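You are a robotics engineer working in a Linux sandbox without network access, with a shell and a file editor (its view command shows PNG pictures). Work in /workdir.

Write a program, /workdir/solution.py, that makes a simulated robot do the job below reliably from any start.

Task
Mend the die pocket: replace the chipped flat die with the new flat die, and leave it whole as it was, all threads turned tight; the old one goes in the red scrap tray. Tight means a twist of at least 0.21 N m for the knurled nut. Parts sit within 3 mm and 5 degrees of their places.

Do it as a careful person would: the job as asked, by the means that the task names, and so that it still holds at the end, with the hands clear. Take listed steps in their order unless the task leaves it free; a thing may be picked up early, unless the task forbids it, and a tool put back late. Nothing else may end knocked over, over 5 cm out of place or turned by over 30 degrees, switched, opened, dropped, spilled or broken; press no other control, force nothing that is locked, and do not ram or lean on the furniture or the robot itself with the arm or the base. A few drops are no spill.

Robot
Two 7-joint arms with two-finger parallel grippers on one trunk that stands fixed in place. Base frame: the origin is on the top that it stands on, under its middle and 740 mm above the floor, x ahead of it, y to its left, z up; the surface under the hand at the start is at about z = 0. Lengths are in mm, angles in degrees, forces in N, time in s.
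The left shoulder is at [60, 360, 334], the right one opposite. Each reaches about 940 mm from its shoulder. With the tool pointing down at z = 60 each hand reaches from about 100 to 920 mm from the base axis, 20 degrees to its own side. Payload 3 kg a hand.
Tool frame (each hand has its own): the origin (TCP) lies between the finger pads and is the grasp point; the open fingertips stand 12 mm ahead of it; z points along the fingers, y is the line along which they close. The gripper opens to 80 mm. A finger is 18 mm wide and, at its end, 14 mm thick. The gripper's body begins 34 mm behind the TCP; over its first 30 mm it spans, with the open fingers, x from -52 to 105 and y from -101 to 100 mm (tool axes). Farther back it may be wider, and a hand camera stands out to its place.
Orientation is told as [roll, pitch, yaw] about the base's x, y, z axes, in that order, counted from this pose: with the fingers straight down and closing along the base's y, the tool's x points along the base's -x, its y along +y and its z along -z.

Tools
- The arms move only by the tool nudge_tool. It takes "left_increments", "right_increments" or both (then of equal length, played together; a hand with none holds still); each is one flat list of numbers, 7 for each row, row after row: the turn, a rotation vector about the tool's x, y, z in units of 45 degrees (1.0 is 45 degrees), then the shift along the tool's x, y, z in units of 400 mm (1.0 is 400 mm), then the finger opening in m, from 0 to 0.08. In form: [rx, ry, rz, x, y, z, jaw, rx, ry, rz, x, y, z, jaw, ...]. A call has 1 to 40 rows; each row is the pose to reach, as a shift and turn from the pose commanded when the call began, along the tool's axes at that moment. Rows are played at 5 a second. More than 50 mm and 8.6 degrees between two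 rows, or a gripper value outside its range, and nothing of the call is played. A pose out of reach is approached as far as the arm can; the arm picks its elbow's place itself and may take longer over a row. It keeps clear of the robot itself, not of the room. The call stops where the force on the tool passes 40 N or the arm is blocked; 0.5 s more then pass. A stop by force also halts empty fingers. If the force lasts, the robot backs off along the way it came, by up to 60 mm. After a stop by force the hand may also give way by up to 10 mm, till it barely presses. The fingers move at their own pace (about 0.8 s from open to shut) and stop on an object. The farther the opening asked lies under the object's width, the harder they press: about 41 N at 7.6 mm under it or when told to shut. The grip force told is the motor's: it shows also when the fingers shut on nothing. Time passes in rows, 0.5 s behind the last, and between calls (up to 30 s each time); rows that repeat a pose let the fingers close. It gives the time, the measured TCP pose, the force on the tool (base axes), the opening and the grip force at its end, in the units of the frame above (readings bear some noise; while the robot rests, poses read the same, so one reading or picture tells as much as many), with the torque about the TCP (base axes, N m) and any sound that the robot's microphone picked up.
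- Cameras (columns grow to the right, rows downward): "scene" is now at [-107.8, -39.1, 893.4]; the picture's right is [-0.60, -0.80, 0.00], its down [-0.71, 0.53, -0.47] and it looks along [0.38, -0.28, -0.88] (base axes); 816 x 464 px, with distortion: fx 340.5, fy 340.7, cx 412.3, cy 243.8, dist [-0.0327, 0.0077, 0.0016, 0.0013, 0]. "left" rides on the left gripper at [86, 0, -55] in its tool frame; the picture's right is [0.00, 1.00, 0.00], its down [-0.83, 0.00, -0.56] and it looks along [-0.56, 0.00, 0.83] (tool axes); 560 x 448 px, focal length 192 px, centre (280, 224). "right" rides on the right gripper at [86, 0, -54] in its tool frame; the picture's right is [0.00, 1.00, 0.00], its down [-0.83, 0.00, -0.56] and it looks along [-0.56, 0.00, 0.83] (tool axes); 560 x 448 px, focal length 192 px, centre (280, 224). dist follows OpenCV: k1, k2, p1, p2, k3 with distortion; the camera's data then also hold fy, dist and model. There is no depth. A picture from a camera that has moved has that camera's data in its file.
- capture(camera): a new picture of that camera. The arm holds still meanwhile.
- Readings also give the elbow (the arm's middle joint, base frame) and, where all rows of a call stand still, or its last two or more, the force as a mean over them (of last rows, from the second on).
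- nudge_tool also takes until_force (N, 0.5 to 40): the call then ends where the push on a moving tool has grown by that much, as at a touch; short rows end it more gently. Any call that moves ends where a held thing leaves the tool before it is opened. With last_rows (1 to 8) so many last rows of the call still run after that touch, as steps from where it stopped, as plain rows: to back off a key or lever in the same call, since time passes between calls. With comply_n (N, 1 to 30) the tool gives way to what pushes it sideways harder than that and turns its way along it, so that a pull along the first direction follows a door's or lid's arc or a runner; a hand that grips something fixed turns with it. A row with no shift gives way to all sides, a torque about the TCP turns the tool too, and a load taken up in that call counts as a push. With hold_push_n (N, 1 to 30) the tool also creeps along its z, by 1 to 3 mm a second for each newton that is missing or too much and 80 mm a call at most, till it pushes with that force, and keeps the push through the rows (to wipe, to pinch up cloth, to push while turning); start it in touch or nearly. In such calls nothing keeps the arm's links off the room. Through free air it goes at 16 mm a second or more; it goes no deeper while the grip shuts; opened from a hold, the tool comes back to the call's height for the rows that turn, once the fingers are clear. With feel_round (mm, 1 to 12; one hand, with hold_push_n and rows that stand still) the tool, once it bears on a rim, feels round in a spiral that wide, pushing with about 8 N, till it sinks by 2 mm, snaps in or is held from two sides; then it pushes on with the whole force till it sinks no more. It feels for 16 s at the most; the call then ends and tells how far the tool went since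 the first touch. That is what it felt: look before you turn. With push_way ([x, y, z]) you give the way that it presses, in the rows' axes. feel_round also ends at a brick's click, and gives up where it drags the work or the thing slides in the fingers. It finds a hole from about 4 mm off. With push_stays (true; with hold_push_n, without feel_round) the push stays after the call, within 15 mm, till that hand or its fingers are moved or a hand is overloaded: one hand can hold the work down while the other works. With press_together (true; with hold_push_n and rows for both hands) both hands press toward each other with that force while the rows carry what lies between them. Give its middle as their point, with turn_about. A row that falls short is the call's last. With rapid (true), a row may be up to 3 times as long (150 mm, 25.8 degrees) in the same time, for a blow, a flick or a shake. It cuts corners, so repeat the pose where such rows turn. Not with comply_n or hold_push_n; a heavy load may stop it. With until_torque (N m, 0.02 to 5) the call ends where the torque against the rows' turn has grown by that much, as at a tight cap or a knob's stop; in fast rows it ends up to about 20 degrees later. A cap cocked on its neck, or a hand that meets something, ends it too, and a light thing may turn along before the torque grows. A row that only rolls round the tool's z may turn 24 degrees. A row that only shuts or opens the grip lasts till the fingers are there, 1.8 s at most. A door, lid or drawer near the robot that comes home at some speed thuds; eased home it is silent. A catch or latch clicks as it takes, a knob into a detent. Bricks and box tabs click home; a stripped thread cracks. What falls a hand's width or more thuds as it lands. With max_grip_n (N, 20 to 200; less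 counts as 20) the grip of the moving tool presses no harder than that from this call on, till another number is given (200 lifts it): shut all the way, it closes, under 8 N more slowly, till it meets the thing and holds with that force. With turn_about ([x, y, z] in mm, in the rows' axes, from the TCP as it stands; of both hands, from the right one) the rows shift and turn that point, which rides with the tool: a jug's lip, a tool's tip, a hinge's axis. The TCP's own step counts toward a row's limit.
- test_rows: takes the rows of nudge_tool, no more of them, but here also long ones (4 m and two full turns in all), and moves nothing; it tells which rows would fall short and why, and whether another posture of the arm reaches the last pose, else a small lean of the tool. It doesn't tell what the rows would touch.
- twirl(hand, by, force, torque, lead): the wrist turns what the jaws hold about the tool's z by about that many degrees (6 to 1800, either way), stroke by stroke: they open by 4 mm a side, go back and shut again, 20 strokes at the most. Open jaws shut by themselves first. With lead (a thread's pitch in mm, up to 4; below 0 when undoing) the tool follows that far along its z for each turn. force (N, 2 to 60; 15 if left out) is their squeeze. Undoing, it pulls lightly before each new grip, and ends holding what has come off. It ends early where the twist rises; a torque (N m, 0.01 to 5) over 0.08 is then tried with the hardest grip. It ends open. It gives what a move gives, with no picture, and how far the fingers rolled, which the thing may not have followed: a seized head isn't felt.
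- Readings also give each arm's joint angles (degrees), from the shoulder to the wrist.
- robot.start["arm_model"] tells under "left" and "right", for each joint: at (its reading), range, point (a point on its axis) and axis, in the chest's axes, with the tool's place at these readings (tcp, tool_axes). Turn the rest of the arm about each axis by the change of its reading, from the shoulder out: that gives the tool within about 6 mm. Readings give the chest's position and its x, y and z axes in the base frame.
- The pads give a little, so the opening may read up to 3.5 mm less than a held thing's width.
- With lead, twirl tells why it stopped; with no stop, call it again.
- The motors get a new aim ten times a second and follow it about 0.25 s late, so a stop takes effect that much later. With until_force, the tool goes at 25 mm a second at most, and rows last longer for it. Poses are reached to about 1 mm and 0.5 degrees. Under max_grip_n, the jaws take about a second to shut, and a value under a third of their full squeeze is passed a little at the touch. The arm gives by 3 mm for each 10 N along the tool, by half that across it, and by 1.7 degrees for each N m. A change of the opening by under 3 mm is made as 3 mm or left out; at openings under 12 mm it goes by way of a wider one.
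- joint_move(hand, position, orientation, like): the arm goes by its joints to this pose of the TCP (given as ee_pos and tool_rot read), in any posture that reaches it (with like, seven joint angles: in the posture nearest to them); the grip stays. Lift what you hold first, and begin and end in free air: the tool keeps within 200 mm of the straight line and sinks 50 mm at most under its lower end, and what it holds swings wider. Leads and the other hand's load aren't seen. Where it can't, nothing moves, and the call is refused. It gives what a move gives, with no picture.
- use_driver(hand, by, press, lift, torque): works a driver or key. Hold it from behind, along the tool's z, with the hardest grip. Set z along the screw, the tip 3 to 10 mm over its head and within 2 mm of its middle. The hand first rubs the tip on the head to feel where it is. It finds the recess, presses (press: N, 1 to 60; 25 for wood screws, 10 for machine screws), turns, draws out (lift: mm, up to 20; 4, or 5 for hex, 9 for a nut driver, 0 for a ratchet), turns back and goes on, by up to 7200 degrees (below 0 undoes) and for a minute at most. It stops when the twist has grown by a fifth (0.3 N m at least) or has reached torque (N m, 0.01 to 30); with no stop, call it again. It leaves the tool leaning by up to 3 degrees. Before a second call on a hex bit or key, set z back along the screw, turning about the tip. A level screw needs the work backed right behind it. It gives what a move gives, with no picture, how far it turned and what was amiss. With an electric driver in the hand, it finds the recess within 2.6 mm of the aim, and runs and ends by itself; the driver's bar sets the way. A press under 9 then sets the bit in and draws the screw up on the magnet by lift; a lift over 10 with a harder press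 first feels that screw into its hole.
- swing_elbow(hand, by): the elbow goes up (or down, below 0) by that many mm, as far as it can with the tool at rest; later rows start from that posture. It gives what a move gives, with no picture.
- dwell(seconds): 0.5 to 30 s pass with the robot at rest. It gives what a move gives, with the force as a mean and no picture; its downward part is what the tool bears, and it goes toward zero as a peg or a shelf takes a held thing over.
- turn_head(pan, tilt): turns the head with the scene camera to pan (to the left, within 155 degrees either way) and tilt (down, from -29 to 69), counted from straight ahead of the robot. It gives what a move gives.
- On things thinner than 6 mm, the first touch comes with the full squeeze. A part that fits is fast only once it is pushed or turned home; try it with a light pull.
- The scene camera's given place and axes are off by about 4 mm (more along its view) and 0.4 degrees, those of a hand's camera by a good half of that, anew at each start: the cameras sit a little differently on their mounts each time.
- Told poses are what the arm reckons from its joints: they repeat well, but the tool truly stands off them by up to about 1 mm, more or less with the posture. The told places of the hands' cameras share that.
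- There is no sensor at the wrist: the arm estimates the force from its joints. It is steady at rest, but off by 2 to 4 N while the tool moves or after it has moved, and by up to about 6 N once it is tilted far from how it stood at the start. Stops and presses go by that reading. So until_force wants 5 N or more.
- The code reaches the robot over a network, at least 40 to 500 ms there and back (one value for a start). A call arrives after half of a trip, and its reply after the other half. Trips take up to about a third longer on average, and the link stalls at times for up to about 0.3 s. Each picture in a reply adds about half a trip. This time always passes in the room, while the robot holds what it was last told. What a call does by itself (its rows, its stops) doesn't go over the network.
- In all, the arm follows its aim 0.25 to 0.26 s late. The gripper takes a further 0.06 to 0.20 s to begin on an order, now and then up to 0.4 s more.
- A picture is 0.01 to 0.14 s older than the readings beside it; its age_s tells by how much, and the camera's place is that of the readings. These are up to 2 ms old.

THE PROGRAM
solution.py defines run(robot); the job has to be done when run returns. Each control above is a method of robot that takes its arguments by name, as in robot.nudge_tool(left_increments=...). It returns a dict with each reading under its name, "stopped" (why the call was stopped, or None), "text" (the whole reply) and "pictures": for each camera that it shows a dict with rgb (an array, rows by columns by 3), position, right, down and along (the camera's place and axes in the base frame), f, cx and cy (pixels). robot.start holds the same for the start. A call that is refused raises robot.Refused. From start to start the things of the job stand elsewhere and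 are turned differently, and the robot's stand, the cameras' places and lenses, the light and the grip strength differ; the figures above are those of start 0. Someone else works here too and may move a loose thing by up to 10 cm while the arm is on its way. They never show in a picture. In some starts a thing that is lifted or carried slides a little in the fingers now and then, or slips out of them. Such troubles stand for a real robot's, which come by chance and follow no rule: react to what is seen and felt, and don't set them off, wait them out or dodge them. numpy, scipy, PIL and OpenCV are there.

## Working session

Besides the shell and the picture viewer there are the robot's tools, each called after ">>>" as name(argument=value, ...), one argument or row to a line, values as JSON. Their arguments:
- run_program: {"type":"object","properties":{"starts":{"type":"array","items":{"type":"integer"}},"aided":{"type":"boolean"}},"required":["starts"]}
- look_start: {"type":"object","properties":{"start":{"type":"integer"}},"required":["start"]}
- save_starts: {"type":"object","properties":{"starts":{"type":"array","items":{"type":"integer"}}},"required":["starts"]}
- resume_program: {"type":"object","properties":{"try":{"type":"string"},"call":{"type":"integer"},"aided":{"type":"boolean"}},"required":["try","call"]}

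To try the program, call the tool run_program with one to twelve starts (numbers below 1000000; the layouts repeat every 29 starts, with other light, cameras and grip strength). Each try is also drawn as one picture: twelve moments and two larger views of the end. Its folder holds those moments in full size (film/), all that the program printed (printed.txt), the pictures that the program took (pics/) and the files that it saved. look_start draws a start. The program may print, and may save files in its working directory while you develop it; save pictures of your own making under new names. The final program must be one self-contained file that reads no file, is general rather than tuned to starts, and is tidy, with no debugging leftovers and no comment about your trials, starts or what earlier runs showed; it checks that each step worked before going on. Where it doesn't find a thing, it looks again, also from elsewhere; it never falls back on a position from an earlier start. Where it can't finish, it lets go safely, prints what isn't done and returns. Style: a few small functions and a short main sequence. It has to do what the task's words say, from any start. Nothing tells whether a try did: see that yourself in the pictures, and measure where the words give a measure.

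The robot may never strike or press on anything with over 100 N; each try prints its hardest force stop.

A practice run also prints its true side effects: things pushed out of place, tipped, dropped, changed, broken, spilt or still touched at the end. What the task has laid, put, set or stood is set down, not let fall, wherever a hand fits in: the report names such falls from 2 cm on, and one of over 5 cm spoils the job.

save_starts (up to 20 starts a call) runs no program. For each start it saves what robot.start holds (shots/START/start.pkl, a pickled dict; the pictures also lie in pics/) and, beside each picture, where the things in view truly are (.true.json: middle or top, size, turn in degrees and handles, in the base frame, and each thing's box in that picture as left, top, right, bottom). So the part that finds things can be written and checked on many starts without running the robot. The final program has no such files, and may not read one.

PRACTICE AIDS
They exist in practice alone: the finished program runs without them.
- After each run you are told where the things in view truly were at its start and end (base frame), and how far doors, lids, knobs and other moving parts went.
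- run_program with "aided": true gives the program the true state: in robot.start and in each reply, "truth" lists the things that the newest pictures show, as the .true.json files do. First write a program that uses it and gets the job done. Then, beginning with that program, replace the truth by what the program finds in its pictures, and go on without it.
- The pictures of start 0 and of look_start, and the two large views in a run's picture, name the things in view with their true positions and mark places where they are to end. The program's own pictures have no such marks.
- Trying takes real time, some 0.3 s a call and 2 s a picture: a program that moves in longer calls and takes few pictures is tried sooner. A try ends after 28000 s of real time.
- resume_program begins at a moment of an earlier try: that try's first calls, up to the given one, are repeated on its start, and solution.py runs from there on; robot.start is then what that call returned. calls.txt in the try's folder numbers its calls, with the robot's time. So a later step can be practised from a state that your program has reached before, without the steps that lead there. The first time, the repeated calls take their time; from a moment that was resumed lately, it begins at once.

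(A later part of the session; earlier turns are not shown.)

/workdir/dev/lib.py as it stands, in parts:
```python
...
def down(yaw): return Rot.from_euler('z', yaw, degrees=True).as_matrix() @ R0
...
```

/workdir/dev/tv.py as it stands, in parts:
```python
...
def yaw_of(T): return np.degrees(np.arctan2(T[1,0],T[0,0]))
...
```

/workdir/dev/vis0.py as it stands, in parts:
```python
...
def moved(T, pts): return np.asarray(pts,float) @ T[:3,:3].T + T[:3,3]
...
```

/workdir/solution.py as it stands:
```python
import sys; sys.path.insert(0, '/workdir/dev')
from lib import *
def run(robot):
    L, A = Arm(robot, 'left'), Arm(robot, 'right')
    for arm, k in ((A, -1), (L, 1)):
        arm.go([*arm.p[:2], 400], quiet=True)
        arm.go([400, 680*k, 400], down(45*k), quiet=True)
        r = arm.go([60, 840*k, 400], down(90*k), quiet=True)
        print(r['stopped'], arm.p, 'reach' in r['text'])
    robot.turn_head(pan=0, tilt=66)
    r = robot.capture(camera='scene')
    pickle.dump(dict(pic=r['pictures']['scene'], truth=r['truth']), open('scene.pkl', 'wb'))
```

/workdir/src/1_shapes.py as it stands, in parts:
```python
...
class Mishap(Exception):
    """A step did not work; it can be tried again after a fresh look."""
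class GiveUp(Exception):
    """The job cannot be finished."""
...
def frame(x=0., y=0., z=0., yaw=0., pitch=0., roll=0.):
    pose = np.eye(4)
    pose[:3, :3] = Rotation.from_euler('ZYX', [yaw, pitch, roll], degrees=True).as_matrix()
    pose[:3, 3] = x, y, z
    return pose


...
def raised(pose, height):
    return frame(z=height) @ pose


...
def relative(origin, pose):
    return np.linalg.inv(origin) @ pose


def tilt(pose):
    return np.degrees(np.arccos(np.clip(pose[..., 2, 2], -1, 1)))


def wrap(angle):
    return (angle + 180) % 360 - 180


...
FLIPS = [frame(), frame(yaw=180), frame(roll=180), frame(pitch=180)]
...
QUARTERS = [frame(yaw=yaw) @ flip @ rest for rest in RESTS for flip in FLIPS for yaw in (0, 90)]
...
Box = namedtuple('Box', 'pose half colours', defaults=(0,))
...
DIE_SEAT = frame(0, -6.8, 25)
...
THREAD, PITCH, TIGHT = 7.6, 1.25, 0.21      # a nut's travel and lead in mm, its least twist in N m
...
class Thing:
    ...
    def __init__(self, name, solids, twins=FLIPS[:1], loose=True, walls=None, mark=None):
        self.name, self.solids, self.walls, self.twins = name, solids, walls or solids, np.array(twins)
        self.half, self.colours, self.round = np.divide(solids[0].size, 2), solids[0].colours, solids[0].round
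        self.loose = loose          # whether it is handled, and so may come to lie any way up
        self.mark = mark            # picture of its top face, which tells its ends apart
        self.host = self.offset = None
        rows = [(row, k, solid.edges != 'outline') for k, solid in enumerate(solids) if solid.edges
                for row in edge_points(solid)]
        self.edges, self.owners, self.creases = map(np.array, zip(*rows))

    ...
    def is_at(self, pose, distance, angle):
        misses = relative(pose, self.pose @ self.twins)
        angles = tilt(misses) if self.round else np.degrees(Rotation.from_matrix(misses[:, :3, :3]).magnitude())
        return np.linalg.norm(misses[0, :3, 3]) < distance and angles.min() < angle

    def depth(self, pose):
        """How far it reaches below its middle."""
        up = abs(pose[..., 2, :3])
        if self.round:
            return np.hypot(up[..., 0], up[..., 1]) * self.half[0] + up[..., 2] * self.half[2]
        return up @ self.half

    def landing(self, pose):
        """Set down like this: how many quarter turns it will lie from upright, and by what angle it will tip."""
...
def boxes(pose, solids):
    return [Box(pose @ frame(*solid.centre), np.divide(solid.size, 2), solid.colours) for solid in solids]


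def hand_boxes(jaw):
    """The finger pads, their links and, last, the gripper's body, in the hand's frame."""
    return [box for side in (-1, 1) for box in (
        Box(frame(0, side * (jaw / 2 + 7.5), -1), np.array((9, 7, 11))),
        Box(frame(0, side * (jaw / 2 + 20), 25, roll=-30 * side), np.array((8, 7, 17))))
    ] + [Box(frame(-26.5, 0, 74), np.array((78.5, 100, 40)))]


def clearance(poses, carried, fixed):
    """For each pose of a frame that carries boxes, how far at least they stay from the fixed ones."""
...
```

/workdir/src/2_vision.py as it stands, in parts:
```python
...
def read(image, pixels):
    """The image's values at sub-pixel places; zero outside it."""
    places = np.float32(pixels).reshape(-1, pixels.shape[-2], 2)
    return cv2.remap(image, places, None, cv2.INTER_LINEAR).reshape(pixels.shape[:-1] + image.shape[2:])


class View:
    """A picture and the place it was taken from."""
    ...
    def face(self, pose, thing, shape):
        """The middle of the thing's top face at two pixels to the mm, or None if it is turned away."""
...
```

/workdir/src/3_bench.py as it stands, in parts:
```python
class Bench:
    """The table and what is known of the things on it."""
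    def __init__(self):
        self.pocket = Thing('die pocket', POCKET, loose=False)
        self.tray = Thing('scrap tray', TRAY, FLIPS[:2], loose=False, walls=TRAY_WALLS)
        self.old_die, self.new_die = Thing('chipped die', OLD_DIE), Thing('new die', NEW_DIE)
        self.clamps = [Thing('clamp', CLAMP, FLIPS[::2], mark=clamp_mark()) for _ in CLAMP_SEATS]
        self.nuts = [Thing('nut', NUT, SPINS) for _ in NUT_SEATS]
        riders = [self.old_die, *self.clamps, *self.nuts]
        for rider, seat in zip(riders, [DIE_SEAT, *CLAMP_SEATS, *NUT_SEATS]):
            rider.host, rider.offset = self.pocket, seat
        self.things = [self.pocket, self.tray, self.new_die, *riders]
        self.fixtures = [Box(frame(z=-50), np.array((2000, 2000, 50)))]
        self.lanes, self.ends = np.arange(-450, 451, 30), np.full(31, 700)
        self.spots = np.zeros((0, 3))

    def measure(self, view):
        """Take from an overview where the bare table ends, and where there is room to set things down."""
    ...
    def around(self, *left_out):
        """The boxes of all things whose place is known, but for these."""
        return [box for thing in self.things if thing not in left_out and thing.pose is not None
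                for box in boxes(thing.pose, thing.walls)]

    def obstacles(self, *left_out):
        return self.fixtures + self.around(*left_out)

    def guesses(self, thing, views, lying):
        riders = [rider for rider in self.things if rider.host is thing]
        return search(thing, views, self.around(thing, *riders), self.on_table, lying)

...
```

```bash
cd /workdir && cat > src/4_arm.py <<'E'

# ---------------------------------------------------------------- moving

TOOL = np.array((-1, 1, -1))        # turns a vector of a hand's frame into its tool frame
HUB = np.array((290, 0))            # open air that both hands reach at any turn of the wrist
HOVER = 42                          # height from which a part is approached


class Arm:
    """One arm with its gripper and its camera."""

    def __init__(self, robot, side, bench):
        self.robot, self.side, self.bench, self.sign = robot, side, bench, 1 if side == 'left' else -1
        self.base = np.array(robot.start['arm_model'][side]['point'][0][:2])
        self.mount, self.mount_give = np.eye(4), (2, 2, 2, .3, .3, .3)
        self.load, self.load_gap = None, 0
        self.note(robot.start)
        self.jaw = min(self.gap, 80)

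    def note(self, reply):
        self.pose = frame(*reply[self.side + '_ee_pos'], *reply[self.side + '_tool_rot'][::-1])
        self.gap = reply[self.side + '_finger_gap']

    def look(self):
        return View(self.robot.capture(camera=self.side)['pictures'][self.side], self.mount, self.pose, self.gap)

    def polar(self, poses):
        """Reach and bearing from the arm's base, height, the wrist's turn from mid-range, pitch and roll."""
        x, y = (poses[..., :2, 3] - self.base).T
        yaw, pitch, roll = Rotation.from_matrix(poses[..., :3, :3]).as_euler('ZYX', degrees=True).T
        bearing = np.degrees(np.arctan2(y, x))
        return np.array([np.hypot(x, y), bearing, poses[..., 2, 3], wrap(yaw - bearing + 45 * self.sign), pitch, roll]).T

    def pose_at(self, reach, bearing, z, wrist, pitch=0, roll=0):
        place = self.base + reach * np.array([np.cos(np.radians(bearing)), np.sin(np.radians(bearing))])
        return frame(*place, z, wrist + bearing - 45 * self.sign, pitch, roll)

    def upright(self, place, z, wrist):
        return self.pose_at(*self.polar(frame(*place, z))[:3], wrist)

    def between(self, start, end, shift=40, turn=7):
        """Steps from one pose to another that swing about the base and never wind the wrist past its stop."""
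        start, end = self.polar(start), self.polar(end)
        change = end - start
        length = np.linalg.norm([change[0], np.radians(change[1]) * max(start[0], end[0]), change[2]])
        angle = abs(change[1] + change[3]) + np.hypot(*change[4:])
        count = int(max(length / shift, angle / turn)) + 1
        return [self.pose_at(*(start + change * (k + 1) / count)) for k in range(count)]

    def along(self, route, shift, turn):
        return [pose for start, end in zip([self.pose, *route], route) for pose in self.between(start, end, shift, turn)]

    def strain(self, poses):
        """How awkward each pose is: far, near, twisted or close to the robot. From 100 on it is hopeless."""
        poses = np.reshape(poses, (-1, 4, 4))
        reach, _, _, wrist, _, _ = self.polar(poses @ frame(z=100)).T
        room = np.min([clearance(poses, hand_boxes(0)[-1:], [Box(frame(*place), np.array((0, 0, 500)))]) - radius
                       for place, radius in ((self.base * (1, -1), 100), ((0, 0), 30))], axis=0)
        excess = np.array([(340 - reach) / 75, (reach - 700) / 100, (abs(wrist) - 110) / 52, (50 - room) / 75])
        return 100 * (excess.clip(0) ** 2).max(0)

    def room(self, poses, jaw, *left_out):
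        """For each pose, how far the hand stays from the table and the things on it."""
        return clearance(poses, hand_boxes(jaw), self.bench.obstacles(self.load, *left_out))

    def rows(self, poses, jaws):
        steps = relative(self.pose, np.array(poses))
        turns = Rotation.from_matrix(steps[:, :3, :3]).as_rotvec(degrees=True)
        rows = np.c_[turns * TOOL / 45, steps[:, :3, 3] * TOOL / 400, np.broadcast_to(jaws, len(poses)) / 1000]
        return {self.side + '_increments': rows.ravel().tolist()}

    def route(self, goal, *further):
        """Poses that lead up, over everything and down to the goal, or None if the arm cannot follow them."""
        start, end = self.polar(self.pose), self.polar(goal)
        carried = hand_boxes(self.jaw) + (boxes(self.load.offset, self.load.solids[:1]) if self.load else [])
        for level, via_hub in product((125, 180, 240), (False, True)):
            level = max(level, end[2], start[2] - 10)
            hub = [[*self.polar(frame(*HUB, level))[:3], *pose[3:]] for pose in (start, end)] if via_hub else []
            route = [self.pose_at(*pose) for pose in ([*start[:2], level, *start[3:]], *hub, [*end[:2], level, *end[3:]])]
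            if clearance(self.along(route, 30, 15)[len(self.between(self.pose, route[0], 30, 15)) - 1:], carried,
                         self.bench.obstacles(self.load)).min() > 8:
                route.append(goal)
                if self.follows(self.along([*route, *further], 250, 60)):
                    return route
                if via_hub:
                    break
        return None

    def follows(self, poses):
        try:
            return 'every row is in reach' in self.robot.test_rows(**self.rows(poses, self.jaw))['text']
        except self.robot.Refused:
            return False

    def play(self, poses, jaws=None, **options):
        """Run through the poses. Tells whether a touch or a twist that the options ask for ended the run."""
        reply = self.robot.nudge_tool(**self.rows(poses, self.jaw if jaws is None else jaws), **options)
        self.note(reply)
        if self.load and self.gap < self.load_gap - 5:
            part, self.load = self.load, None
            part.place(part.due)
            raise Mishap(f'the {part.name} slipped out of the fingers')
        stop = reply['stopped']
        if stop and 'left the tool' in stop:
            return self.play(poses[-1:], jaws, **options) if len(poses) == 1 else self.move(poses[-1], **options)
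        if stop and not (options and 'asked' in stop):
            raise Mishap(stop)
        return bool(stop)

    def move(self, goal, **options):
        poses = self.between(self.pose, goal)
        return any(self.play(poses[k:k + 20], **options) for k in range(0, len(poses), 20))

    def travel(self, goal):
        route = self.route(goal)
        if route is None:
            raise Mishap('the hand finds no way there')
        for pose in route:
            if np.abs(pose - self.pose)[:3].max() > 2 or np.abs(pose - self.pose)[:3, :3].max() > .02:
                self.move(pose)

    def set_jaw(self, jaw):
        self.jaw = min(jaw, 80)
        self.play([self.pose] * 2)

    def park(self):
        """Swing out to the side, clear of the table and of the other arm."""
        self.travel(self.pose_at(480, 90 * self.sign, 400, 45 * self.sign))

E
cat > src/5_job.py <<'E'

# ---------------------------------------------------------------- the job

GOOD = .6                                               # least quality of a fit that is believed
FLAT, FREE = (4, 4, 1, 0, 0, 4), (4, 4, 4, 5, 5, 5)     # how a thing may differ from a guess
LOOKOUTS = [(330, -300), (120, -200), (330, 0), (330, 300), (420, -480), (120, 200)]
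PITCHES = (0, 20, -20, 45, -45)

Grip = namedtuple('Grip', 'pose width opening')
Goal = namedtuple('Goal', 'host seats')                 # poses on a thing, any of which will do
TABLE = Goal(None, [])


class Job:
    def __init__(self, robot):
        self.robot, self.bench = robot, Bench()
        self.arms = [Arm(robot, side, self.bench) for side in ('left', 'right')]
        self.arm = self.arms[0]

    # ------------------------------------------------------------ looking

    def survey(self):
        """Find the things from above, choose the arm for the pocket, and take a close look with its camera."""
        bench = self.bench
        for arm in self.arms:
            arm.park()
        self.robot.turn_head(pan=0, tilt=66)
        overview = View(self.robot.capture(camera='scene')['pictures']['scene'])
        bench.measure(overview)
        for thing in (bench.pocket, bench.tray, bench.new_die):
            thing.place(next(bench.guesses(thing, [overview], True)))
        work = [bench.pocket.pose @ frame(x, 0, 60, yaw) for x in (-35, 35) for yaw in range(0, 360, 20)]
        self.arms.sort(key=lambda arm: arm.strain(work).clip(0, 100).sum())
        self.arm = self.arms[0]
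        self.find(bench.pocket, bench.pocket.pose[:2, 3])
        self.find(bench.new_die, bench.new_die.pose[:2, 3])
        return True

    def look_round(self, place):
        """Pictures of a place from four sides, or from as near to it as the hand gets."""
        arm, views = self.arm, []
        inward = (HUB - place) / max(np.linalg.norm(HUB - place), 1)
        for wrist in np.array((-135, -45, 45, 135)) * (1 if arm.polar(arm.pose)[3] < 0 else -1):
            for shift, z in product((0, 40, 80, 130, 200), (125, 180)):
                pose = arm.upright(place + shift * inward, z, wrist)
                if arm.strain(pose) < 70 and arm.room(pose, arm.jaw) > 10 and arm.route(pose):
                    arm.travel(pose)
                    views.append(arm.look())
                    break
        return views

    def spot(self, thing, views):
        """The best fit of a thing that may be anywhere in these pictures."""
        best = Fit(0, np.eye(4), np.eye(4))
        for lying in (True, False)[:1 + thing.loose] if views else ():
            for guess in self.bench.guesses(thing, views, lying):
                fit = self.bench.fit(thing, views, guess @ FLIPS[:4 if thing.loose else 2], FLAT if lying else FREE,
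                                     mount_give=self.arm.mount_give)
                if fit.quality > best.quality + (0 if lying else .08):
                    best = fit
                if best.quality > .8:
                    return best
        return best

    def find(self, thing, place):
        """Look for a thing at a place, then wherever it seems to be, then all over the table."""
        places, seen = [place, *LOOKOUTS], []
        while places:
            seen.append(np.array(places.pop(0)))
            fit = self.spot(thing, self.look_round(seen[-1]))
            distances = np.linalg.norm(seen - fit.pose[:2, 3], axis=1)
            if fit.quality > GOOD and distances[-1] < 60:
                self.settle(thing, fit.pose)
                if thing is self.bench.pocket:
                    self.arm.mount, self.arm.mount_give = self.arm.mount @ fit.mount, (0,) * 6
                return
            if fit.quality > .3 and distances.min() >= 60:
                places.insert(0, fit.pose[:2, 3])
        raise GiveUp(f'the {thing.name} is nowhere to be seen')

    def settle(self, thing, pose):
        """Note a thing's pose; what rests on the pocket or in the tray moves with it."""
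        hosts = [host for host in (self.bench.pocket, self.bench.tray) if thing.loose and host.pose is not None
                 and (abs(relative(host.pose, pose)[:2, 3]) < host.half[:2]).all()]
        thing.place(pose, *hosts[:1])

    def confirm(self, thing, view):
        """Whether the picture shows the thing about where it is thought to be. If so, its pose is put right."""
        before = thing.pose
        fit = self.bench.fit(thing, [view], before @ FLIPS[:1 if thing.mark is None else 4],
                             FLAT if thing.landing(before)[1] < 2 else FREE, mount_give=self.arm.mount_give)
        if fit.quality < GOOD or np.linalg.norm(fit.pose[:3, 3] - before[:3, 3]) > 6:
            return False
        self.settle(thing, fit.pose)
        return True

    def track(self, thing):
        if not self.confirm(thing, self.arm.look()):
            self.find(thing, self.arm.pose[:2, 3])

    def check_hold(self, view):
        """See how the part sits in the fingers; it may have slid down."""
        arm, part = self.arm, self.arm.load
        fit = self.bench.fit(part, [view], [raised(part.pose, -slide) for slide in (0, 3, 6)],
                             (1.5, .3, 2, .3, 1, .3), arm.pose[:3, :3])
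        if fit.quality > .4:
            part.place(fit.pose, arm)

    # ------------------------------------------------------------ planning

    def grips(self, arm, part):
        """The ways to take the part that touch nothing else, the easiest first."""
        options = []
        for twin, quarter in product(part.twins[:6] if part.round else FLIPS[:1], QUARTERS):
            upright = part.pose @ twin @ quarter
            length, width, height = part.half @ abs(quarter[:3, :3])
            if upright[2, 2] > .7 and abs(upright[2, 1]) < .5 and width < 30:
                for along, pitch in product((0, 12, -12, 24, -24, 36, -36), PITCHES):
                    if abs(along) < length - 7:
                        lift = max(height - 4, 13.7 + abs(pitch) / 20 - height)
                        options.append((upright @ frame(along, 0, lift, pitch=pitch), 2 * width, abs(along) + 2 * width))
        poses, widths, costs = map(np.array, zip(*options))
        strains, grips = arm.strain(poses), []
        for k in np.argsort(costs + strains / 2 + 1.5 * tilt(poses)):
            if strains[k] < 100 and tilt(poses[k]) < 50:
                grips += [Grip(poses[k], widths[k], widths[k] + play) for play in (16, 7)
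                          if arm.room(poses[k], widths[k] + play, part) > .6][:1]
        return grips

    def releases(self, part, hold, goal, tip):
        """Hand poses that bring the part, held like this, to the goal or better way up to the table."""
        arm, bench = self.arm, self.bench
        if goal.host:
            poses = (goal.host.pose @ np.array(goal.seats)[:, None] @ part.twins).reshape(-1, 4, 4) @ np.linalg.inv(hold)
            costs = np.repeat(np.arange(len(goal.seats)), len(part.twins))
        else:
            poses, costs, turns = [], [], max(part.landing(part.due)[0], 1)
            pitches = [pitch for pitch in PITCHES if part.landing(frame(pitch=pitch) @ hold) < (turns, 0)
                       and part.landing(frame(pitch=pitch) @ hold)[1] < tip]
            for (spot, cost), pitch, yaw in product(self.spots(part), pitches, range(0, 360, 30)):
                lying = frame(yaw=yaw, pitch=pitch) @ hold
                poses.append(frame(*(spot + (0, 0, part.depth(lying)) - lying[:3, 3]), yaw, pitch))
                costs.append(cost + abs(pitch))
        if not len(poses):
            return []
        poses = np.array(poses)
        strains = arm.strain(poses)
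        fine = (strains < 100) & (tilt(poses) < 50)
        fine &= arm.room(poses, 2 * part.half @ abs(hold[1, :3]) * (not part.round) + 28 * part.round + 8, part) > .3
        order = np.argsort(costs + strains + abs(arm.polar(poses)[:, 3] - arm.polar(part.pose @ np.linalg.inv(hold))[3]) / 20)
        return list(poses[order][fine[order]][:4])

    def spots(self, part):
        """The best free spots of the table for the part, each with a cost."""
        bench = self.bench
        poses = np.array([frame(*spot) for spot in bench.spots])
        room = clearance(poses, [Box(frame(), np.zeros(3))], bench.fixtures[1:] + bench.around(part)) - part.half[0]
        distance = np.linalg.norm(bench.spots - bench.pocket.pose[:3, 3], axis=1)
        strain = np.mean([self.arms[0].strain(poses @ frame(z=20, yaw=yaw)).clip(0, 100) for yaw in range(0, 360, 45)], 0)
        costs = 2 * (70 - room).clip(0) + (200 - distance).clip(0) + distance / 10 + 2 * strain
        costs += np.min([self.arm.strain(poses @ frame(z=20, yaw=yaw)) for yaw in range(0, 360, 90)], 0)
        return [(bench.spots[k], costs[k]) for k in np.argsort(costs)[:8] if room[k] > 30]

    def stages(self, goal):
        """Where to take a part, by preference: the goal, the table, or the table with the part left to tip over."""
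        direct = [(goal, 0)] if goal.host and self.arm is self.arms[0] else []
        return direct + [(TABLE, 8), (TABLE, 36)]

    def can_reach(self, pose):
        return self.arm.route(raised(pose, HOVER), pose) is not None

    def choose_grip(self, part, goal):
        """A grip from which the part can be taken on. The other arm helps if the part is out of reach."""
        for arm in self.arms:
            grips, refused = self.grips(arm, part), set()
            if grips and arm is not self.arm:
                self.arm.park()
                self.arm = arm
            for (stage, tip), (k, grip) in product(self.stages(goal), enumerate(grips[:30])):
                if k not in refused and (releases := self.releases(part, relative(grip.pose, part.pose), stage, tip)):
                    if not self.can_reach(grip.pose):
                        refused.add(k)
                    elif any(map(self.can_reach, releases)):
                        return grip
        raise GiveUp(f'the {part.name} lies where no hand can take it')

    def choose_release(self, part, goal):
        for stage, tip in self.stages(goal):
            for release in self.releases(part, part.offset, stage, tip):
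                if self.can_reach(release):
                    return release, stage.host
        raise GiveUp(f'there is no place to put the {part.name}')

    # ------------------------------------------------------------ handling

    def approach(self, part, pose, opening):
        """Bring the open fingers round the part, following it if it is a little off. False if it has been moved."""
        arm, before = self.arm, part.pose
        arm.travel(raised(pose, HOVER))
        arm.set_jaw(opening)
        self.track(part)
        if not part.is_at(before, 6, 6) or np.linalg.norm(arm.pose[:3, 3] - raised(pose, HOVER)[:3, 3]) > 5:
            return False
        hold = relative(pose, before)
        shift = min(part.pose @ part.twins @ np.linalg.inv(hold), key=lambda option: np.abs(option - pose)[:3, :3].max())
        pose = frame(*(shift[:3, 3] - pose[:3, 3])) @ pose if part.round else shift
        arm.move(raised(pose, HOVER))
        if arm.move(pose, until_force=8):
            raise Mishap(f'the fingers met something on the way to the {part.name}')
        if not self.confirm(part, arm.look()) or np.linalg.norm(relative(arm.pose, part.pose)[:3, 3] - hold[:3, 3]) > 3:
            raise Mishap(f'the {part.name} is not between the fingers')
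        return True

    def lift(self, part, width):
        """Shut the fingers on the part and raise it. False if it is fast."""
        arm, hold = self.arm, relative(self.arm.pose, part.pose)
        arm.set_jaw(0)
        if not width - 4.5 < arm.gap < width + 2:
            raise Mishap(f'the fingers did not close on the {part.name}')
        hold[1, 3] = 0
        part.due, arm.load, arm.load_gap = part.pose, part, arm.gap
        part.place(arm.pose @ hold, arm)
        if arm.move(raised(arm.pose, HOVER), until_force=13):
            self.let_go(part.due)
            return False
        self.check_hold(arm.look())
        return True

    def let_go(self, pose):
        part, self.arm.load = self.arm.load, None
        self.settle(part, pose)
        self.arm.set_jaw(self.arm.gap + 10)

    def put(self, part, goal):
        """Set the part down at the goal, or on the table if it has to be taken anew, and see where it rests."""
        arm = self.arm
        release, host = self.choose_release(part, goal)
        target = release @ part.offset
        seat = relative(host.pose, target) if host else None
        arm.travel(raised(release, HOVER))
        view = arm.look()
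        self.check_hold(view)
        if host:
            if not self.confirm(host, view):
                return self.find(host, arm.pose[:2, 3])
            target = host.pose @ seat
        part.due, release = target, target @ np.linalg.inv(part.offset)
        arm.move(raised(release, HOVER))
        for force in (6, 10):
            arm.move(raised(release, -3), until_force=force)
            if part.pose[2, 3] > target[2, 3] + 1.5:
                self.check_hold(arm.look())
            if part.pose[2, 3] < target[2, 3] + 2.5:
                self.let_go(target)
                arm.move(raised(arm.pose, HOVER))
                return self.track(part)
        raise Mishap(f'the {part.name} does not go down into its place')

    def has_arrived(self, part, goal):
        bench = self.bench
        if part.host is not goal.host:
            return False
        if goal.host is bench.pocket:
            return part.is_at(bench.pocket.pose @ goal.seats[0], 2.7, 4.5)
        if goal.host is bench.tray:
            return part.pose[2, 3] < 30
        return part.pose[2, 3] - part.depth(part.pose) < 3

    def persist(self, step, part, *arguments):
        """Repeat a step until it has worked; after a mishap, back off and look again first."""
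        shaken = False
        for _ in range(16):
            try:
                if shaken:
                    self.back_off(part)
                shaken = False
                if step(*([part] if part else []), *arguments):
                    return
            except Mishap as mishap:
                print(f'Trying again: {mishap}.')
                shaken = True
        raise GiveUp('it failed again and again')

    def back_off(self, part):
        arm = self.arm
        if not arm.load:
            arm.set_jaw(max(arm.jaw, arm.gap + 8, 28))
        arm.move(raised(arm.pose, max(0, min(HOVER, 125 - arm.pose[2, 3]))))
        if part and not arm.load:
            self.track(part)

    def carry(self, part, goal):
        if not self.arm.load:
            if self.has_arrived(part, goal):
                return True
            part.due = part.pose
            grip = self.choose_grip(part, goal)
            if not self.approach(part, grip.pose, grip.opening):
                return False
            self.read_mark(part)
            if not self.lift(part, grip.width):
                raise Mishap(f'the {part.name} does not come free')
        self.put(part, goal)
        return False

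    def bring(self, part, goal):
        self.persist(self.carry, part, goal)

    def read_mark(self, part):
        """The new die goes in the way round that the old one's label shows."""
        if part is self.bench.old_die and self.bench.new_die.mark is None:
            self.bench.new_die.mark = self.arm.look().face(part.pose, part, (28, 44))

    # ------------------------------------------------------------ threads

    def choose_stroke(self, nut):
        """The hand's pose round the nut and the widest anticlockwise swing that it can make from there."""
        arm = self.arm
        for span in (168, 120, 72, 48):
            swings = [[frame(*nut.pose[:2, 3], nut.pose[2, 3] + 6, start + turn) for turn in range(0, span + 1, 24)]
                      for start in range(0, 360, 12)]
            swings = [swing for swing in swings if arm.strain(swing).max() < 100 and arm.room(swing, 40, nut).min() > .6
                      and arm.polar(swing[0])[3] < arm.polar(swing[-1])[3]]
            for swing in sorted(swings, key=lambda swing: arm.strain(swing).max())[:3]:
                if arm.route(raised(swing[0], HOVER), swing[0], swing[-1]):
                    return swing[0], span
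        raise GiveUp('there is no room to turn the nut')

    def stroke(self, nut, yaw, angle, step=24, **options):
        """From this yaw, grip the nut and turn it anticlockwise by the angle; then let go and swing back."""
        arm, seat = self.arm, nut.seat
        start = frame(*nut.pose[:2, 3], nut.pose[2, 3] + 6, yaw)
        turns = np.linspace(0, angle, int(np.ceil(abs(angle) / step)) + 1)
        swing = [start @ frame(yaw=turn) for turn in turns]
        arm.play([start] * 2, [40, 0])
        if not 24 < arm.gap < 30:
            raise Mishap('the fingers did not close on the nut')
        stopped = arm.play(swing[1:], 0, **options)
        turned = wrap(arm.polar(arm.pose)[3] - arm.polar(start)[3])
        nut.offset = raised(seat, np.clip(nut.offset[2, 3] - seat[2, 3] + turned / 360 * PITCH, 0, THREAD))
        back = [start @ frame(yaw=turn) for turn in np.linspace(turned, 0, int(abs(turned) / 24) + 2)]
        arm.jaw = 40
        arm.play([back[0]] + back, 40)
        return turned, stopped

    def turn(self, nut, yaw, span, total):
        for _ in range(int(np.ceil(total / abs(span)))):
            self.stroke(nut, yaw, span)

    def unscrew(self, nut):
        """Undo the nut until it lifts off its stud."""
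        if self.arm.load or not self.on_stud(nut):
            return True
        pose, span = self.choose_stroke(nut)
        if not self.approach(nut, pose, 44):
            return False
        left = THREAD - (nut.offset[2, 3] - nut.seat[2, 3])
        self.turn(nut, yaw_of(pose), span, 360 * left / PITCH + 200)
        return self.lift(nut, 28)

    def on_stud(self, nut):
        off = relative(self.bench.pocket.pose @ nut.seat, nut.pose)[:3, 3]
        return np.hypot(*off[:2]) < 3 and off[2] < THREAD + 2.5

    def screw_on(self, nut):
        """Set the nut on its stud, run it down and tighten it until the twist stops the wrist."""
        pocket = self.bench.pocket
        if self.arm.load or not self.on_stud(nut):
            self.bring(nut, Goal(pocket, [raised(nut.seat, THREAD)]))
        pose, span = self.choose_stroke(nut)
        pose = pose @ frame(yaw=span)
        if not self.approach(nut, pose, 44):
            return False
        self.turn(nut, yaw_of(pose), -span, 360 * (nut.offset[2, 3] - nut.seat[2, 3]) / PITCH - 100)
        stops = 0
        for _ in range(24):
            turned, stopped = self.stroke(nut, yaw_of(pose), -min(span, 90), 6, until_torque=1.4 * TIGHT)
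            stops = stops + 1 if stopped else 0
            if stops == 3:
                break
        self.track(nut)
        return stops == 3 and nut.is_at(pocket.pose @ nut.seat, 2, 4)

    def withdraw(self):
        """Set down what is still in the hand, and take the hand away."""
        arm = self.arm
        if arm.load:
            arm.move(frame(z=-arm.pose[2, 3]) @ arm.pose, until_force=6)
            self.let_go(arm.load.pose)
        self.back_off(None)
        arm.park()
        return True


def run(robot):
    job = Job(robot)
    bench = job.bench
    in_tray = Goal(bench.tray, [frame(x, 0, 6, yaw + flip) for yaw, x, flip in product((0, 25, -25), (0, 18, -18), (0, 180))])
    steps = [('find the pocket, the tray and the new die', job.survey, None)]
    for nut in bench.nuts:
        steps += [('undo a nut', job.unscrew, nut), ('lay a nut aside', job.carry, nut, TABLE)]
    steps += [('lay a clamp aside', job.carry, clamp, TABLE) for clamp in bench.clamps]
    steps += [('put the chipped die in the scrap tray', job.carry, bench.old_die, in_tray)]
    steps += [(f'put the {part.name} in its place', job.carry, part, Goal(bench.pocket, [part.seat]))
              for part in (bench.new_die, *bench.clamps)]
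    steps += [('screw a nut on tight', job.screw_on, nut) for nut in bench.nuts]
    try:
        while steps:
            job.persist(*steps[0][1:])
            steps.pop(0)
        print('The die pocket is mended.')
    except GiveUp as reason:
        print(f'Stopped: {reason}. Not done: {"; ".join(step[0] for step in steps)}.')
    job.persist(job.withdraw, None)
E
python - <<'E'
s=open('src/1_shapes.py').read()
s=s.replace('''        self.host = self.offset = None
''','''        self.host = self.offset = None
        self.seat = self.due = None     # its place on the pocket; where it lands if it slips from the hand
''')
s=s.replace('''def wrap(angle):''','''def yaw_of(pose):
    return np.degrees(np.arctan2(pose[1, 0], pose[0, 0]))


def wrap(angle):''')
open('src/1_shapes.py','w').write(s)
s=open('src/3_bench.py').read()
s=s.replace('''            rider.host, rider.offset = self.pocket, seat
''','''            rider.host, rider.offset, rider.seat = self.pocket, seat, seat
        self.new_die.seat = DIE_SEAT
''')
open('src/3_bench.py','w').write(s)
E
cat > dev/harness.py <<'E'


# ================= development harness =================
import pickle as _pk, time as _time, traceback as _tb, builtins as _bi
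_log = open('log.txt', 'w')
_T0 = _time.time()
class _S: clock = 0; truth = []; calls = 0; views = 0; tests = 0; mishaps = 0
np.set_printoptions(suppress=True, precision=1, linewidth=200)
def L(*a):
    _log.write('%4d %5.0f ' % (_S.calls, _S.clock) + ' '.join(str(x) for x in a) + '\n'); _log.flush()
def print(*a):
    L('PRINT', *a); _bi.print('[%d]' % _S.calls, *a)
def _fmt(T):
    e = Rotation.from_matrix(T[:3, :3]).as_euler('ZYX', degrees=True)
    return '(%.1f %.1f %.1f | %.1f %.1f %.1f)' % (*T[:3, 3], *e)
_NAMES = {'die pocket': 'die pocket', 'scrap tray': 'scrap tray', 'new die': 'flat die', 'chipped die': 'chipped flat die', 'clamp': 'die clamp', 'nut': 'knurled nut'}
def _err(thing, T):
    c = [t for t in _S.truth if t['name'] == _NAMES[thing.name] and 'centre' in t]
    if not c: return ''
    t = min(c, key=lambda t: np.linalg.norm(T[:3, 3] - t['centre'])); p = np.array(t['centre'], float)
    if thing.name == 'die pocket': p[2] = 8
    y = wrap(yaw_of(T) - t['yaw'] - 90 * (thing.name == 'clamp'))
    return 'ERR %s yaw %s tilt %s' % (T[:3, 3] - p, '-' if thing.round else '%.1f' % y, t['tilt'])
class _Robot:
    def __init__(s, r): s._r = r; s.start = r.start; s.Refused = r.Refused
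    def __getattr__(s, name):
        def call(**kw):
            _S.calls += 1
            try: r = getattr(s._r, name)(**kw)
            except s.Refused as e:
                L('REFUSED', name, e); raise
            _S.clock = r.get('clock', _S.clock)
            if name == 'capture':
                _S.truth = r.get('truth', []); _S.pic = r['pictures'][kw['camera']]
            elif name == 'test_rows':
                _S.tests += 1
                if 'every row' not in r['text']: L('   test:', r['text'][:170].replace('\n', ' '))
            elif name == 'nudge_tool':
                h = 'left' if 'left_increments' in kw else 'right'
                L('   move', h[0], len(kw[h + '_increments']) // 7, {k: v for k, v in kw.items() if 'incr' not in k} or '', r[h + '_ee_pos'], r[h + '_tool_rot'], 'F', r[h + '_wrist_force'], 'Mz', r[h + '_moment'][2], 'gap', r[h + '_finger_gap'], r[h + '_grasp_force'], r['stopped'] or '',
                  *[l for l in r['text'].split('\n') if 'sound' in l or 'reach' in l])
            return r
        return call
_look = Arm.look
def look(self):
    v = _look(self); _S.views += 1; v.number = _S.views
    pic = dict(_S.pic); pic['rgb'] = cv2.imencode('.png', pic['rgb'], [cv2.IMWRITE_PNG_COMPRESSION, 1])[1] if SAVE_RGB else None
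    with open('views.pkl', 'ab') as f:
        _pk.dump(dict(n=_S.views, call=_S.calls, pic=pic, mount=self.mount, hand=self.pose, gap=self.gap, truth=_S.truth, things=[t.pose for t in self.bench.things], mark=self.bench.new_die.mark, ends=self.bench.ends), f)
    return v
SAVE_RGB = False
Arm.look = look
_fit = Bench.fit
def fit(self, thing, views, guesses, *a, **k):
    f = _fit(self, thing, views, guesses, *a, **k)
    L('  fit', thing.name, 'views', [getattr(v, 'number', 0) for v in views], 'q %.2f' % f.quality, _fmt(f.pose), 'moved', f.pose[:3, 3] - guesses[0][:3, 3], _err(thing, f.pose),
      'mount %s' % f.mount[:3, 3] if np.any(f.mount[:3, 3]) else '', 'hold ' + _fmt(relative(thing.host.pose, f.pose)) if isinstance(thing.host, Arm) else '')
    return f
Bench.fit = fit
def _wrap(cls, name):
    f = getattr(cls, name)
    def g(self, *a, **k):
        L(name.upper(), *[getattr(x, 'name', None) or (_fmt(x) if getattr(x, 'shape', 0) == (4, 4) else getattr(getattr(x, 'host', 0), 'name', x)) for x in a])
        return f(self, *a, **k)
    setattr(cls, name, g)
for _n in ('survey', 'find', 'choose_grip', 'approach', 'lift', 'put', 'back_off', 'unscrew', 'screw_on', 'withdraw', 'drag'):
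    if hasattr(Job, _n): _wrap(Job, _n)
_run = run
def run(robot):
    try: _run(_Robot(robot))
    except Exception:
        L(_tb.format_exc()); _bi.print(_tb.format_exc()[-700:])
    _bi.print('calls %d views %d tests %d clock %.0f wall %.0f cpu %.0f' % (_S.calls, _S.views, _S.tests, _S.clock, _time.time() - _T0, _time.process_time()))
E
cat > dev/build.sh <<'E'
#!/bin/bash
cd /workdir
if [ "$1" = clean ]; then cat src/*.py > solution.py; else cat src/*.py dev/harness.py $1 > solution.py; fi
python -c "import ast;ast.parse(open('/workdir/solution.py').read())" && wc -l solution.py
E
chmod +x dev/build.sh; dev/build.sh; ls runs/014_start2 runs/014_start2/pics | head -20; du -sh runs; df -h /workdir | tail -1; grep -h -o "stopped.*" runs/*/printed.txt | cut -c1-130 | sed 's/row [0-9]*/row N/' | sort | uniq -c | sort -rn | head
```

```text
1066 solution.py
runs/014_start2:
calls.txt
film
film.png
pics
printed.txt
shots.pkl
solution.py

runs/014_start2/pics:
000_left.json
000_left.png
000_right.json
000_right.png
000_scene.json
000_scene.png
007_left.json
007_left.png
009_left.json
009_left.png
534M	runs
/dev/vda        252G  2.1G   80G   3% /
     10 stopped in row N (left hand): the force on the tool changed by as much as was asked; the commanded pose now lies on the row's line
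      6 stopped: the twist at the wrist rose to the torque asked for
      2 stopped in row N (left hand): the force on the tool changed by as much as was asked; the commanded pose now lies on the row's lin
      1 stopped: it has come off its thread and is still held
      1 stopped': None, 'text': 'left hand would fall short: row N, 2 (row 1: the arm would meet the other arm; short by 89.0 mm and 35.0 
      1 stopped': None, 'text': 'every row Nis in reach', 'every row is in reach': '', 'truth': [{'name': 'die pocket', 'centre': [181.0, -
      1 stopped', 'text', 'clock', 'left_ee_pos', 'left_tool_rot', 'left_wrist_force', 'left_moment', 'left_finger_gap', 'left_grasp_force
      1 stopped in row N (left hand): the held thing left the tool; the commanded pose is now the measured one [ 381.1 -117.3   52.5] t 48
      1 stopped in row N (left hand): the held thing left the tool; the commanded pose is now the measured one [ 365.8 -200.    79.5] t 55
      1 stopped in row N (left hand): the held thing left the tool; the commanded pose is now the measured one [ 345.5 -200.5   38.8] t 12
```

>>> run_program(
  starts=[2],
  aided=true,
)

```text
start 2: the program ran to its end; ended at 94 s after 86 calls; force stops 0; side effects: dp nut0 is still touched; picture: runs/016_start2/film.png
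truly, at the start (base frame, mm): die pocket middle [318.0, -126.0, 37.0], turned -40.0 degrees; flat die middle [320.0, -303.0, 17.0], turned 129.0 degrees; die clamp middle [304.0, -92.0, 56.0], turned -40.0 degrees; die clamp middle [355.0, -134.0, 56.0], turned -40.0 degrees; knurled nut middle [303.0, -93.0, 70.0], turned -40.0 degrees; knurled nut middle [354.0, -135.0, 70.0], turned -40.0 degrees; chipped flat die middle [315.0, -131.0, 33.0], turned -40.0 degrees; red scrap tray top [400.0, 130.0, 4.0], turned -90.0 degrees; leaflet middle [631.0, -172.0, 133.0], turned -94.0 degrees; scrap tray middle [400.0, 130.0, 15.0], turned -90.0 degrees; job card middle [660.0, 320.0, 0.0], turned -103.0 degrees
truly, at the end (base frame, mm): die pocket middle [317.0, -124.0, 37.0], turned -39.0 degrees; flat die middle [320.0, -303.0, 17.0], turned 129.0 degrees; die clamp middle [301.0, -90.0, 56.0], turned -39.0 degrees; die clamp middle [353.0, -131.0, 56.0], turned -39.0 degrees; knurled nut middle [301.0, -90.0, 71.0], turned -70.0 degrees; knurled nut middle [352.0, -132.0, 70.0], turned -39.0 degrees; chipped flat die middle [313.0, -128.0, 33.0], turned -39.0 degrees; red scrap tray top [400.0, 130.0, 4.0], turned -90.0 degrees; scrap tray middle [400.0, 130.0, 15.0], turned -90.0 degrees; leaflet middle [631.0, -172.0, 133.0], turned -94.0 degrees
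[66] Trying again: the nut is not between the fingers.
 "solution.py", line 927, in turn
    self.stroke(nut, yaw, span)
    ~~~~~~~~~~~^^^^^^^^^^^^^^^^
  File "solution.py", line 917, in stroke
    stopped = arm.play(swing[1:], 0, **options)
  File "solution.py", line 547, in play
    reply = self.robot.nudge_tool(**self.rows(poses, self.jaw if jaws is None else jaws), **options)
  File "solution.py", line 1022, in call
    try: r = getattr(s._r, name)(**kw)
             ~~~~~~~~~~~~~~~~~~~^^^^^^
    return self._answer()
           ~~~~~~~~~~~~^^
Refused: row 1 steps farther than a row can; nothing moved

calls 86 views 13 tests 34 clock 94 wall 58 cpu 14
```

```bash
cd /workdir && cut -c1-230 runs/016_start2/log.txt | head -90
```

```text
   0     0 SURVEY
   2     1    move l 3  [554.9, 71.6, 399.9] [0.0, 0.0, 0.1] F [0.8, -0.2, 1.1] Mz -0.15 gap 80.0 0.0 
   3     6    move l 20  [408.4, 737.3, 400.0] [-0.1, -0.2, 58.0] F [1.2, -0.5, 2.1] Mz 0.15 gap 80.0 0.1 
   4     9    move l 11  [59.6, 838.6, 401.0] [0.2, 0.2, 90.0] F [1.9, 0.0, 2.5] Mz -0.06 gap 80.0 0.0 
   6    10    move r 3  [416.5, -310.0, 400.5] [0.1, 0.0, -0.1] F [-0.9, -0.3, -1.3] Mz 0.04 gap 80.0 0.1 
   7    14    move r 20  [98.1, -833.2, 399.6] [-0.1, 0.2, -85.7] F [-2.1, 1.7, -1.1] Mz 0.09 gap 80.0 0.2 
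   8    16    move r 1  [60.5, -839.8, 400.6] [0.2, -0.2, -90.1] F [0.2, 0.5, -0.8] Mz -0.04 gap 80.0 0.0 
  10    17 FIND die pocket [ 311.  -130.5]
  13    19    move r 1  [60.2, -839.8, 390.5] [0.1, -0.2, -90.0] F [0.2, -0.1, -1.2] Mz 0.07 gap 80.0 0.0 
  14    23    move r 20  [439.7, -329.7, 389.8] [-0.2, -0.1, -60.1] F [-1.1, -0.5, -0.5] Mz -0.11 gap 80.0 0.0 
  15    26    move r 8  [309.2, -131.3, 391.0] [0.3, -0.4, -47.4] F [-1.1, 0.6, -0.8] Mz -0.12 gap 80.0 0.0 
  16    28    move r 7  [309.3, -129.6, 125.7] [-0.2, 0.4, -47.4] F [-0.6, 0.0, 1.2] Mz -0.04 gap 80.0 0.1 
  20    31    move r 13  [311.1, -130.2, 124.5] [0.1, -0.2, 42.5] F [-0.7, 0.2, -1.5] Mz -0.12 gap 80.0 0.0 
  24    34    move r 13  [311.2, -130.5, 124.4] [0.2, 0.2, 132.5] F [-0.8, 0.3, -1.0] Mz 0.04 gap 80.0 0.2 
  28    38    move r 13  [311.3, -130.4, 125.6] [-0.2, 0.3, -137.7] F [-1.3, -0.9, -1.0] Mz 0.05 gap 80.0 0.1 
  29    38   fit die pocket views [1, 2, 3, 4] q 0.85 (319.4 -126.5 6.9 | -40.1 0.0 0.0) moved [-4.4 -0.3 -1.1] ERR [ 1.4 -0.5 -1.1] yaw -0.1 tilt 0 mount [-0.8 -0.9 -5.7] 
  29    38 FIND new die [ 326.2 -318.1]
  32    42    move r 3  [316.8, -238.7, 125.4] [0.2, -0.1, -154.5] F [-0.9, -1.2, -1.0] Mz 0.17 gap 80.0 0.0 
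  36    46    move r 13  [317.3, -239.1, 124.9] [0.2, 0.0, 114.9] F [-0.9, 0.0, -1.6] Mz -0.03 gap 80.0 0.0 
  40    49    move r 13  [316.9, -238.6, 124.6] [-0.1, -0.1, 25.3] F [-1.7, -0.3, 0.6] Mz 0.11 gap 80.0 0.1 
  44    53    move r 13  [318.8, -238.9, 125.4] [-0.3, 0.4, -64.6] F [-0.2, -0.9, -0.2] Mz -0.04 gap 80.0 0.1 
  45    53   fit new die views [5, 6, 7, 8] q 0.68 (320.2 -304.4 17.1 | -51.3 0.0 0.0) moved [-1.1  0.2  0.1] ERR [ 0.2 -1.4  0.1] yaw 179.7 tilt 0  
  45    53   fit new die views [5, 6, 7, 8] q 0.51 (628.2 295.7 10.1 | -12.6 0.0 90.0) moved [3.8 2.3 0.1] ERR [308.2 598.7  -6.9] yaw -141.6 tilt 0  
  45    53   fit new die views [5, 6, 7, 8] q 0.17 (10.2 130.1 15.8 | 44.7 0.0 0.0) moved [11.5  1.9 -1.2] ERR [-309.8  433.1   -1.2] yaw -84.3 tilt 0  
  45    53   fit new die views [5, 6, 7, 8] q 0.70 (319.7 -304.9 17.0 | -51.1 -0.7 -2.3) moved [-1.4  0.4 -2.1] ERR [-0.3 -1.9 -0. ] yaw 179.9 tilt 0  
  45    53   fit new die views [5, 6, 7, 8] q 0.68 (292.5 -587.1 73.1 | 1.5 -0.3 17.6) moved [ 3.1  1.9 -0.5] ERR [ -27.5 -284.1   56.1] yaw -127.5 tilt 0  
  45    53   fit new die views [5, 6, 7, 8] q 0.52 (120.0 -563.9 77.7 | 153.2 -8.3 -4.5) moved [ 2.  -1.  -2.2] ERR [-200.  -260.9   60.7] yaw 24.2 tilt 0  
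  45    53 UNSCREW nut
  46    53    test: right hand would fall short: row 8 (row 8: joint 7 at its end (1 is at the shoulder); short by 0.0 mm and 68.0 degrees; another posture of the arm reaches the last pose)
  47    53    test: right hand would fall short: row 10 (row 10: joint 7 at its end (1 is at the shoulder); short by 0.0 mm and 68.0 degrees; another posture of the arm reaches the last pose
  48    53    test: right hand would fall short: row 7, 8 (row 7: joint 1, 7 at its end (1 is at the shoulder); short by 1.0 mm and 191.0 degrees; another posture of the arm reaches the last
  49    53    test: right hand would fall short: row 9, 10 (row 9: joint 7 at its end (1 is at the shoulder); short by 0.0 mm and 112.0 degrees; another posture of the arm reaches the last p
  50    53    test: right hand would fall short: row 7, 8 (row 7: joint 1, 7 at its end (1 is at the shoulder); short by 2.0 mm and 178.0 degrees; another posture of the arm reaches the last
  51    53    test: right hand would fall short: row 10, 11 (row 10: the arm would meet the robot's body; short by 0.0 mm and 100.0 degrees; another posture of the arm reaches the last pose)
  52    53    test: right hand would fall short: row 7 (row 7: joint 7 at its end (1 is at the shoulder); short by 0.0 mm and 115.0 degrees; another posture of the arm reaches the last pose)
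  53    53    test: right hand would fall short: row 9 (row 9: joint 7 at its end (1 is at the shoulder); short by 0.0 mm and 115.0 degrees; another posture of the arm reaches the last pose)
  54    53    test: right hand would fall short: row 8 (row 8: joint 1, 7 at its end (1 is at the shoulder); short by 1.0 mm and 183.0 degrees; another posture of the arm reaches the last po
  55    53    test: right hand would fall short: row 10 (row 10: joint 7 at its end (1 is at the shoulder); short by 0.0 mm and 104.0 degrees; another posture of the arm reaches the last pos
  56    53    test: right hand would fall short: row 8 (row 8: joint 1, 7 at its end (1 is at the shoulder); short by 3.0 mm and 169.0 degrees; another posture of the arm reaches the last po
  57    53    test: right hand would fall short: row 11 (row 11: the arm would meet the robot's body; short by 0.0 mm and 91.0 degrees; another posture of the arm reaches the last pose)
  58    53 APPROACH nut (304.4 -92.9 74.9 | 0.0 0.0 0.0) 44
  60    66    move r 10  [303.1, -92.3, 125.2] [-0.2, -0.2, -0.2] F [-0.7, 1.0, -1.1] Mz -0.07 gap 80.0 0.0 
  61    67    move r 1  [304.9, -93.3, 116.3] [-0.2, -0.2, 0.2] F [-0.6, 0.4, -0.3] Mz -0.15 gap 80.0 0.0 
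  62    68    move r 2  [304.9, -93.3, 116.3] [0.3, -0.2, 0.2] F [-1.6, -0.2, -0.4] Mz -0.16 gap 44.1 0.1 
  63    68   fit nut views [9] q 0.64 (305.6 -93.2 69.3 | -40.1 0.0 0.0) moved [ 1.2 -0.3  0.3] ERR [ 2.6 -0.2 -0.7] yaw - tilt 0  
  64    69    move r 1  [305.9, -92.6, 117.7] [-0.2, -0.2, 0.2] F [-0.5, -0.7, -0.3] Mz -0.12 gap 44.1 0.1 
  65    71    move r 2 {'until_force': 8} [304.9, -93.2, 74.7] [-0.2, 0.1, -0.2] F [-0.4, -0.1, -1.7] Mz 0.01 gap 44.1 0.0 
  66    71   fit nut views [10] q 0.71 (308.4 -92.9 69.5 | -40.1 0.0 0.0) moved [2.8 0.3 0.3] ERR [ 5.4  0.1 -0.5] yaw - tilt 0  
  66    71 PRINT Trying again: the nut is not between the fingers.
  66    71 BACK_OFF nut
  67    73    move r 2  [304.9, -93.4, 74.7] [0.3, 0.1, -0.2] F [0.2, -0.6, -1.7] Mz 0.01 gap 52.1 0.0 
  68    74    move r 2  [304.5, -93.3, 116.5] [-0.2, 0.0, -0.4] F [-0.2, 0.3, -1.0] Mz 0.06 gap 52.1 0.0 
  69    74   fit nut views [11] q 0.69 (305.5 -93.3 69.6 | -40.1 0.0 0.0) moved [-2.9 -0.3  0.1] ERR [ 2.5 -0.3 -0.4] yaw - tilt 0  
  69    74 UNSCREW nut
  70    74 APPROACH nut (305.5 -93.3 75.6 | 0.0 0.0 0.0) 44
  72    75    move r 1  [304.8, -93.2, 125.8] [-0.1, 0.1, -0.3] F [-0.9, -0.4, -1.2] Mz 0.05 gap 52.1 0.1 
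  73    76    move r 1  [306.1, -93.1, 117.6] [-0.1, 0.1, 0.2] F [-1.2, -0.6, -0.2] Mz 0.04 gap 52.1 0.1 
  74    77    move r 2  [306.1, -92.9, 117.6] [0.0, 0.1, 0.2] F [-1.1, -0.4, -0.3] Mz 0.05 gap 44.1 0.0 
  75    77   fit nut views [12] q 0.72 (305.1 -93.1 69.6 | -40.1 0.0 0.0) moved [-0.4  0.2  0. ] ERR [ 2.1 -0.1 -0.4] yaw - tilt 0  
  76    78    move r 1  [304.2, -93.6, 117.4] [-0.1, 0.1, -0.4] F [-0.8, 0.2, -0.9] Mz -0.02 gap 44.1 0.0 
  77    80    move r 2 {'until_force': 8} [306.2, -92.9, 75.8] [0.0, 0.2, 0.1] F [-1.0, 0.1, -1.5] Mz 0.11 gap 44.1 0.1 
  78    80   fit nut views [13] q 0.72 (307.7 -93.0 69.7 | -40.1 0.0 0.0) moved [2.6 0.  0.1] ERR [ 4.7 -0.  -0.3] yaw - tilt 0  
  79    82    move r 2  [306.7, -93.2, 75.8] [0.0, -0.3, 0.2] F [-1.7, -1.3, -0.2] Mz 0.19 gap 27.0 35.8 
  80    84    move r 7  [305.6, -93.1, 75.7] [0.1, -0.4, 168.3] F [-8.8, -1.0, 3.0] Mz -0.25 gap 26.8 36.2 
  81    86    move r 10  [310.6, -92.9, 75.2] [0.0, -0.5, -0.7] F [0.1, -0.2, -1.1] Mz 0.0 gap 39.7 0.1 
  82    88    move r 2  [303.9, -93.7, 76.0] [0.0, 0.0, 0.2] F [-0.5, -3.0, -0.9] Mz 0.05 gap 27.4 36.0 
  83    90    move r 7  [306.0, -90.3, 76.2] [0.0, 0.1, 167.8] F [4.7, 1.8, -2.6] Mz -0.06 gap 27.2 35.8 
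  84    92    move r 9  [303.0, -94.7, 76.2] [0.5, 0.1, -0.1] F [-1.0, 0.2, -0.5] Mz 0.01 gap 40.3 0.1 
  85    94    move r 2  [304.0, -90.8, 77.6] [0.0, 0.1, 0.3] F [-2.6, 3.6, 1.8] Mz -0.01 gap 27.0 36.2 
  86    94 REFUSED nudge_tool row 1 steps farther than a row can; nothing moved
  86    94 Traceback (most recent call last):
  File "solution.py", line 1063, in run
    try: _run(_Robot(robot))
         ~~~~^^^^^^^^^^^^^^^
  File "solution.py", line 988, in run
    job.persist(*steps[0][1:])
    ~~~~~~~~~~~^^^^^^^^^^^^^^^
  File "solution.py", line 856, in persist
    if step(*([part] if part else []), *arguments):
       ~~~~^^^^^^^^^^^^^^^^^^^^^^^^^^^^^^^^^^^^^^^
  File "solution.py", line 1057, in g
    return f(self, *a, **k)
  File "solution.py", line 937, in unscrew
    self.turn(nut, yaw_of(pose), span, 360 * left / PITCH + 200)
    ~~~~~~~~~^^^^^^^^^^^^^^^^^^^^^^^^^^^^^^^^^^^^^^^^^^^^^^^^^^^
  File "solution.py", line 927, in turn
    self.stroke(nut, yaw, span)
    ~~~~~~~~~~~^^^^^^^^^^^^^^^^
  File "solution.py", line 917, in stroke
    stopped = arm.play(swing[1:], 0, **options)
```

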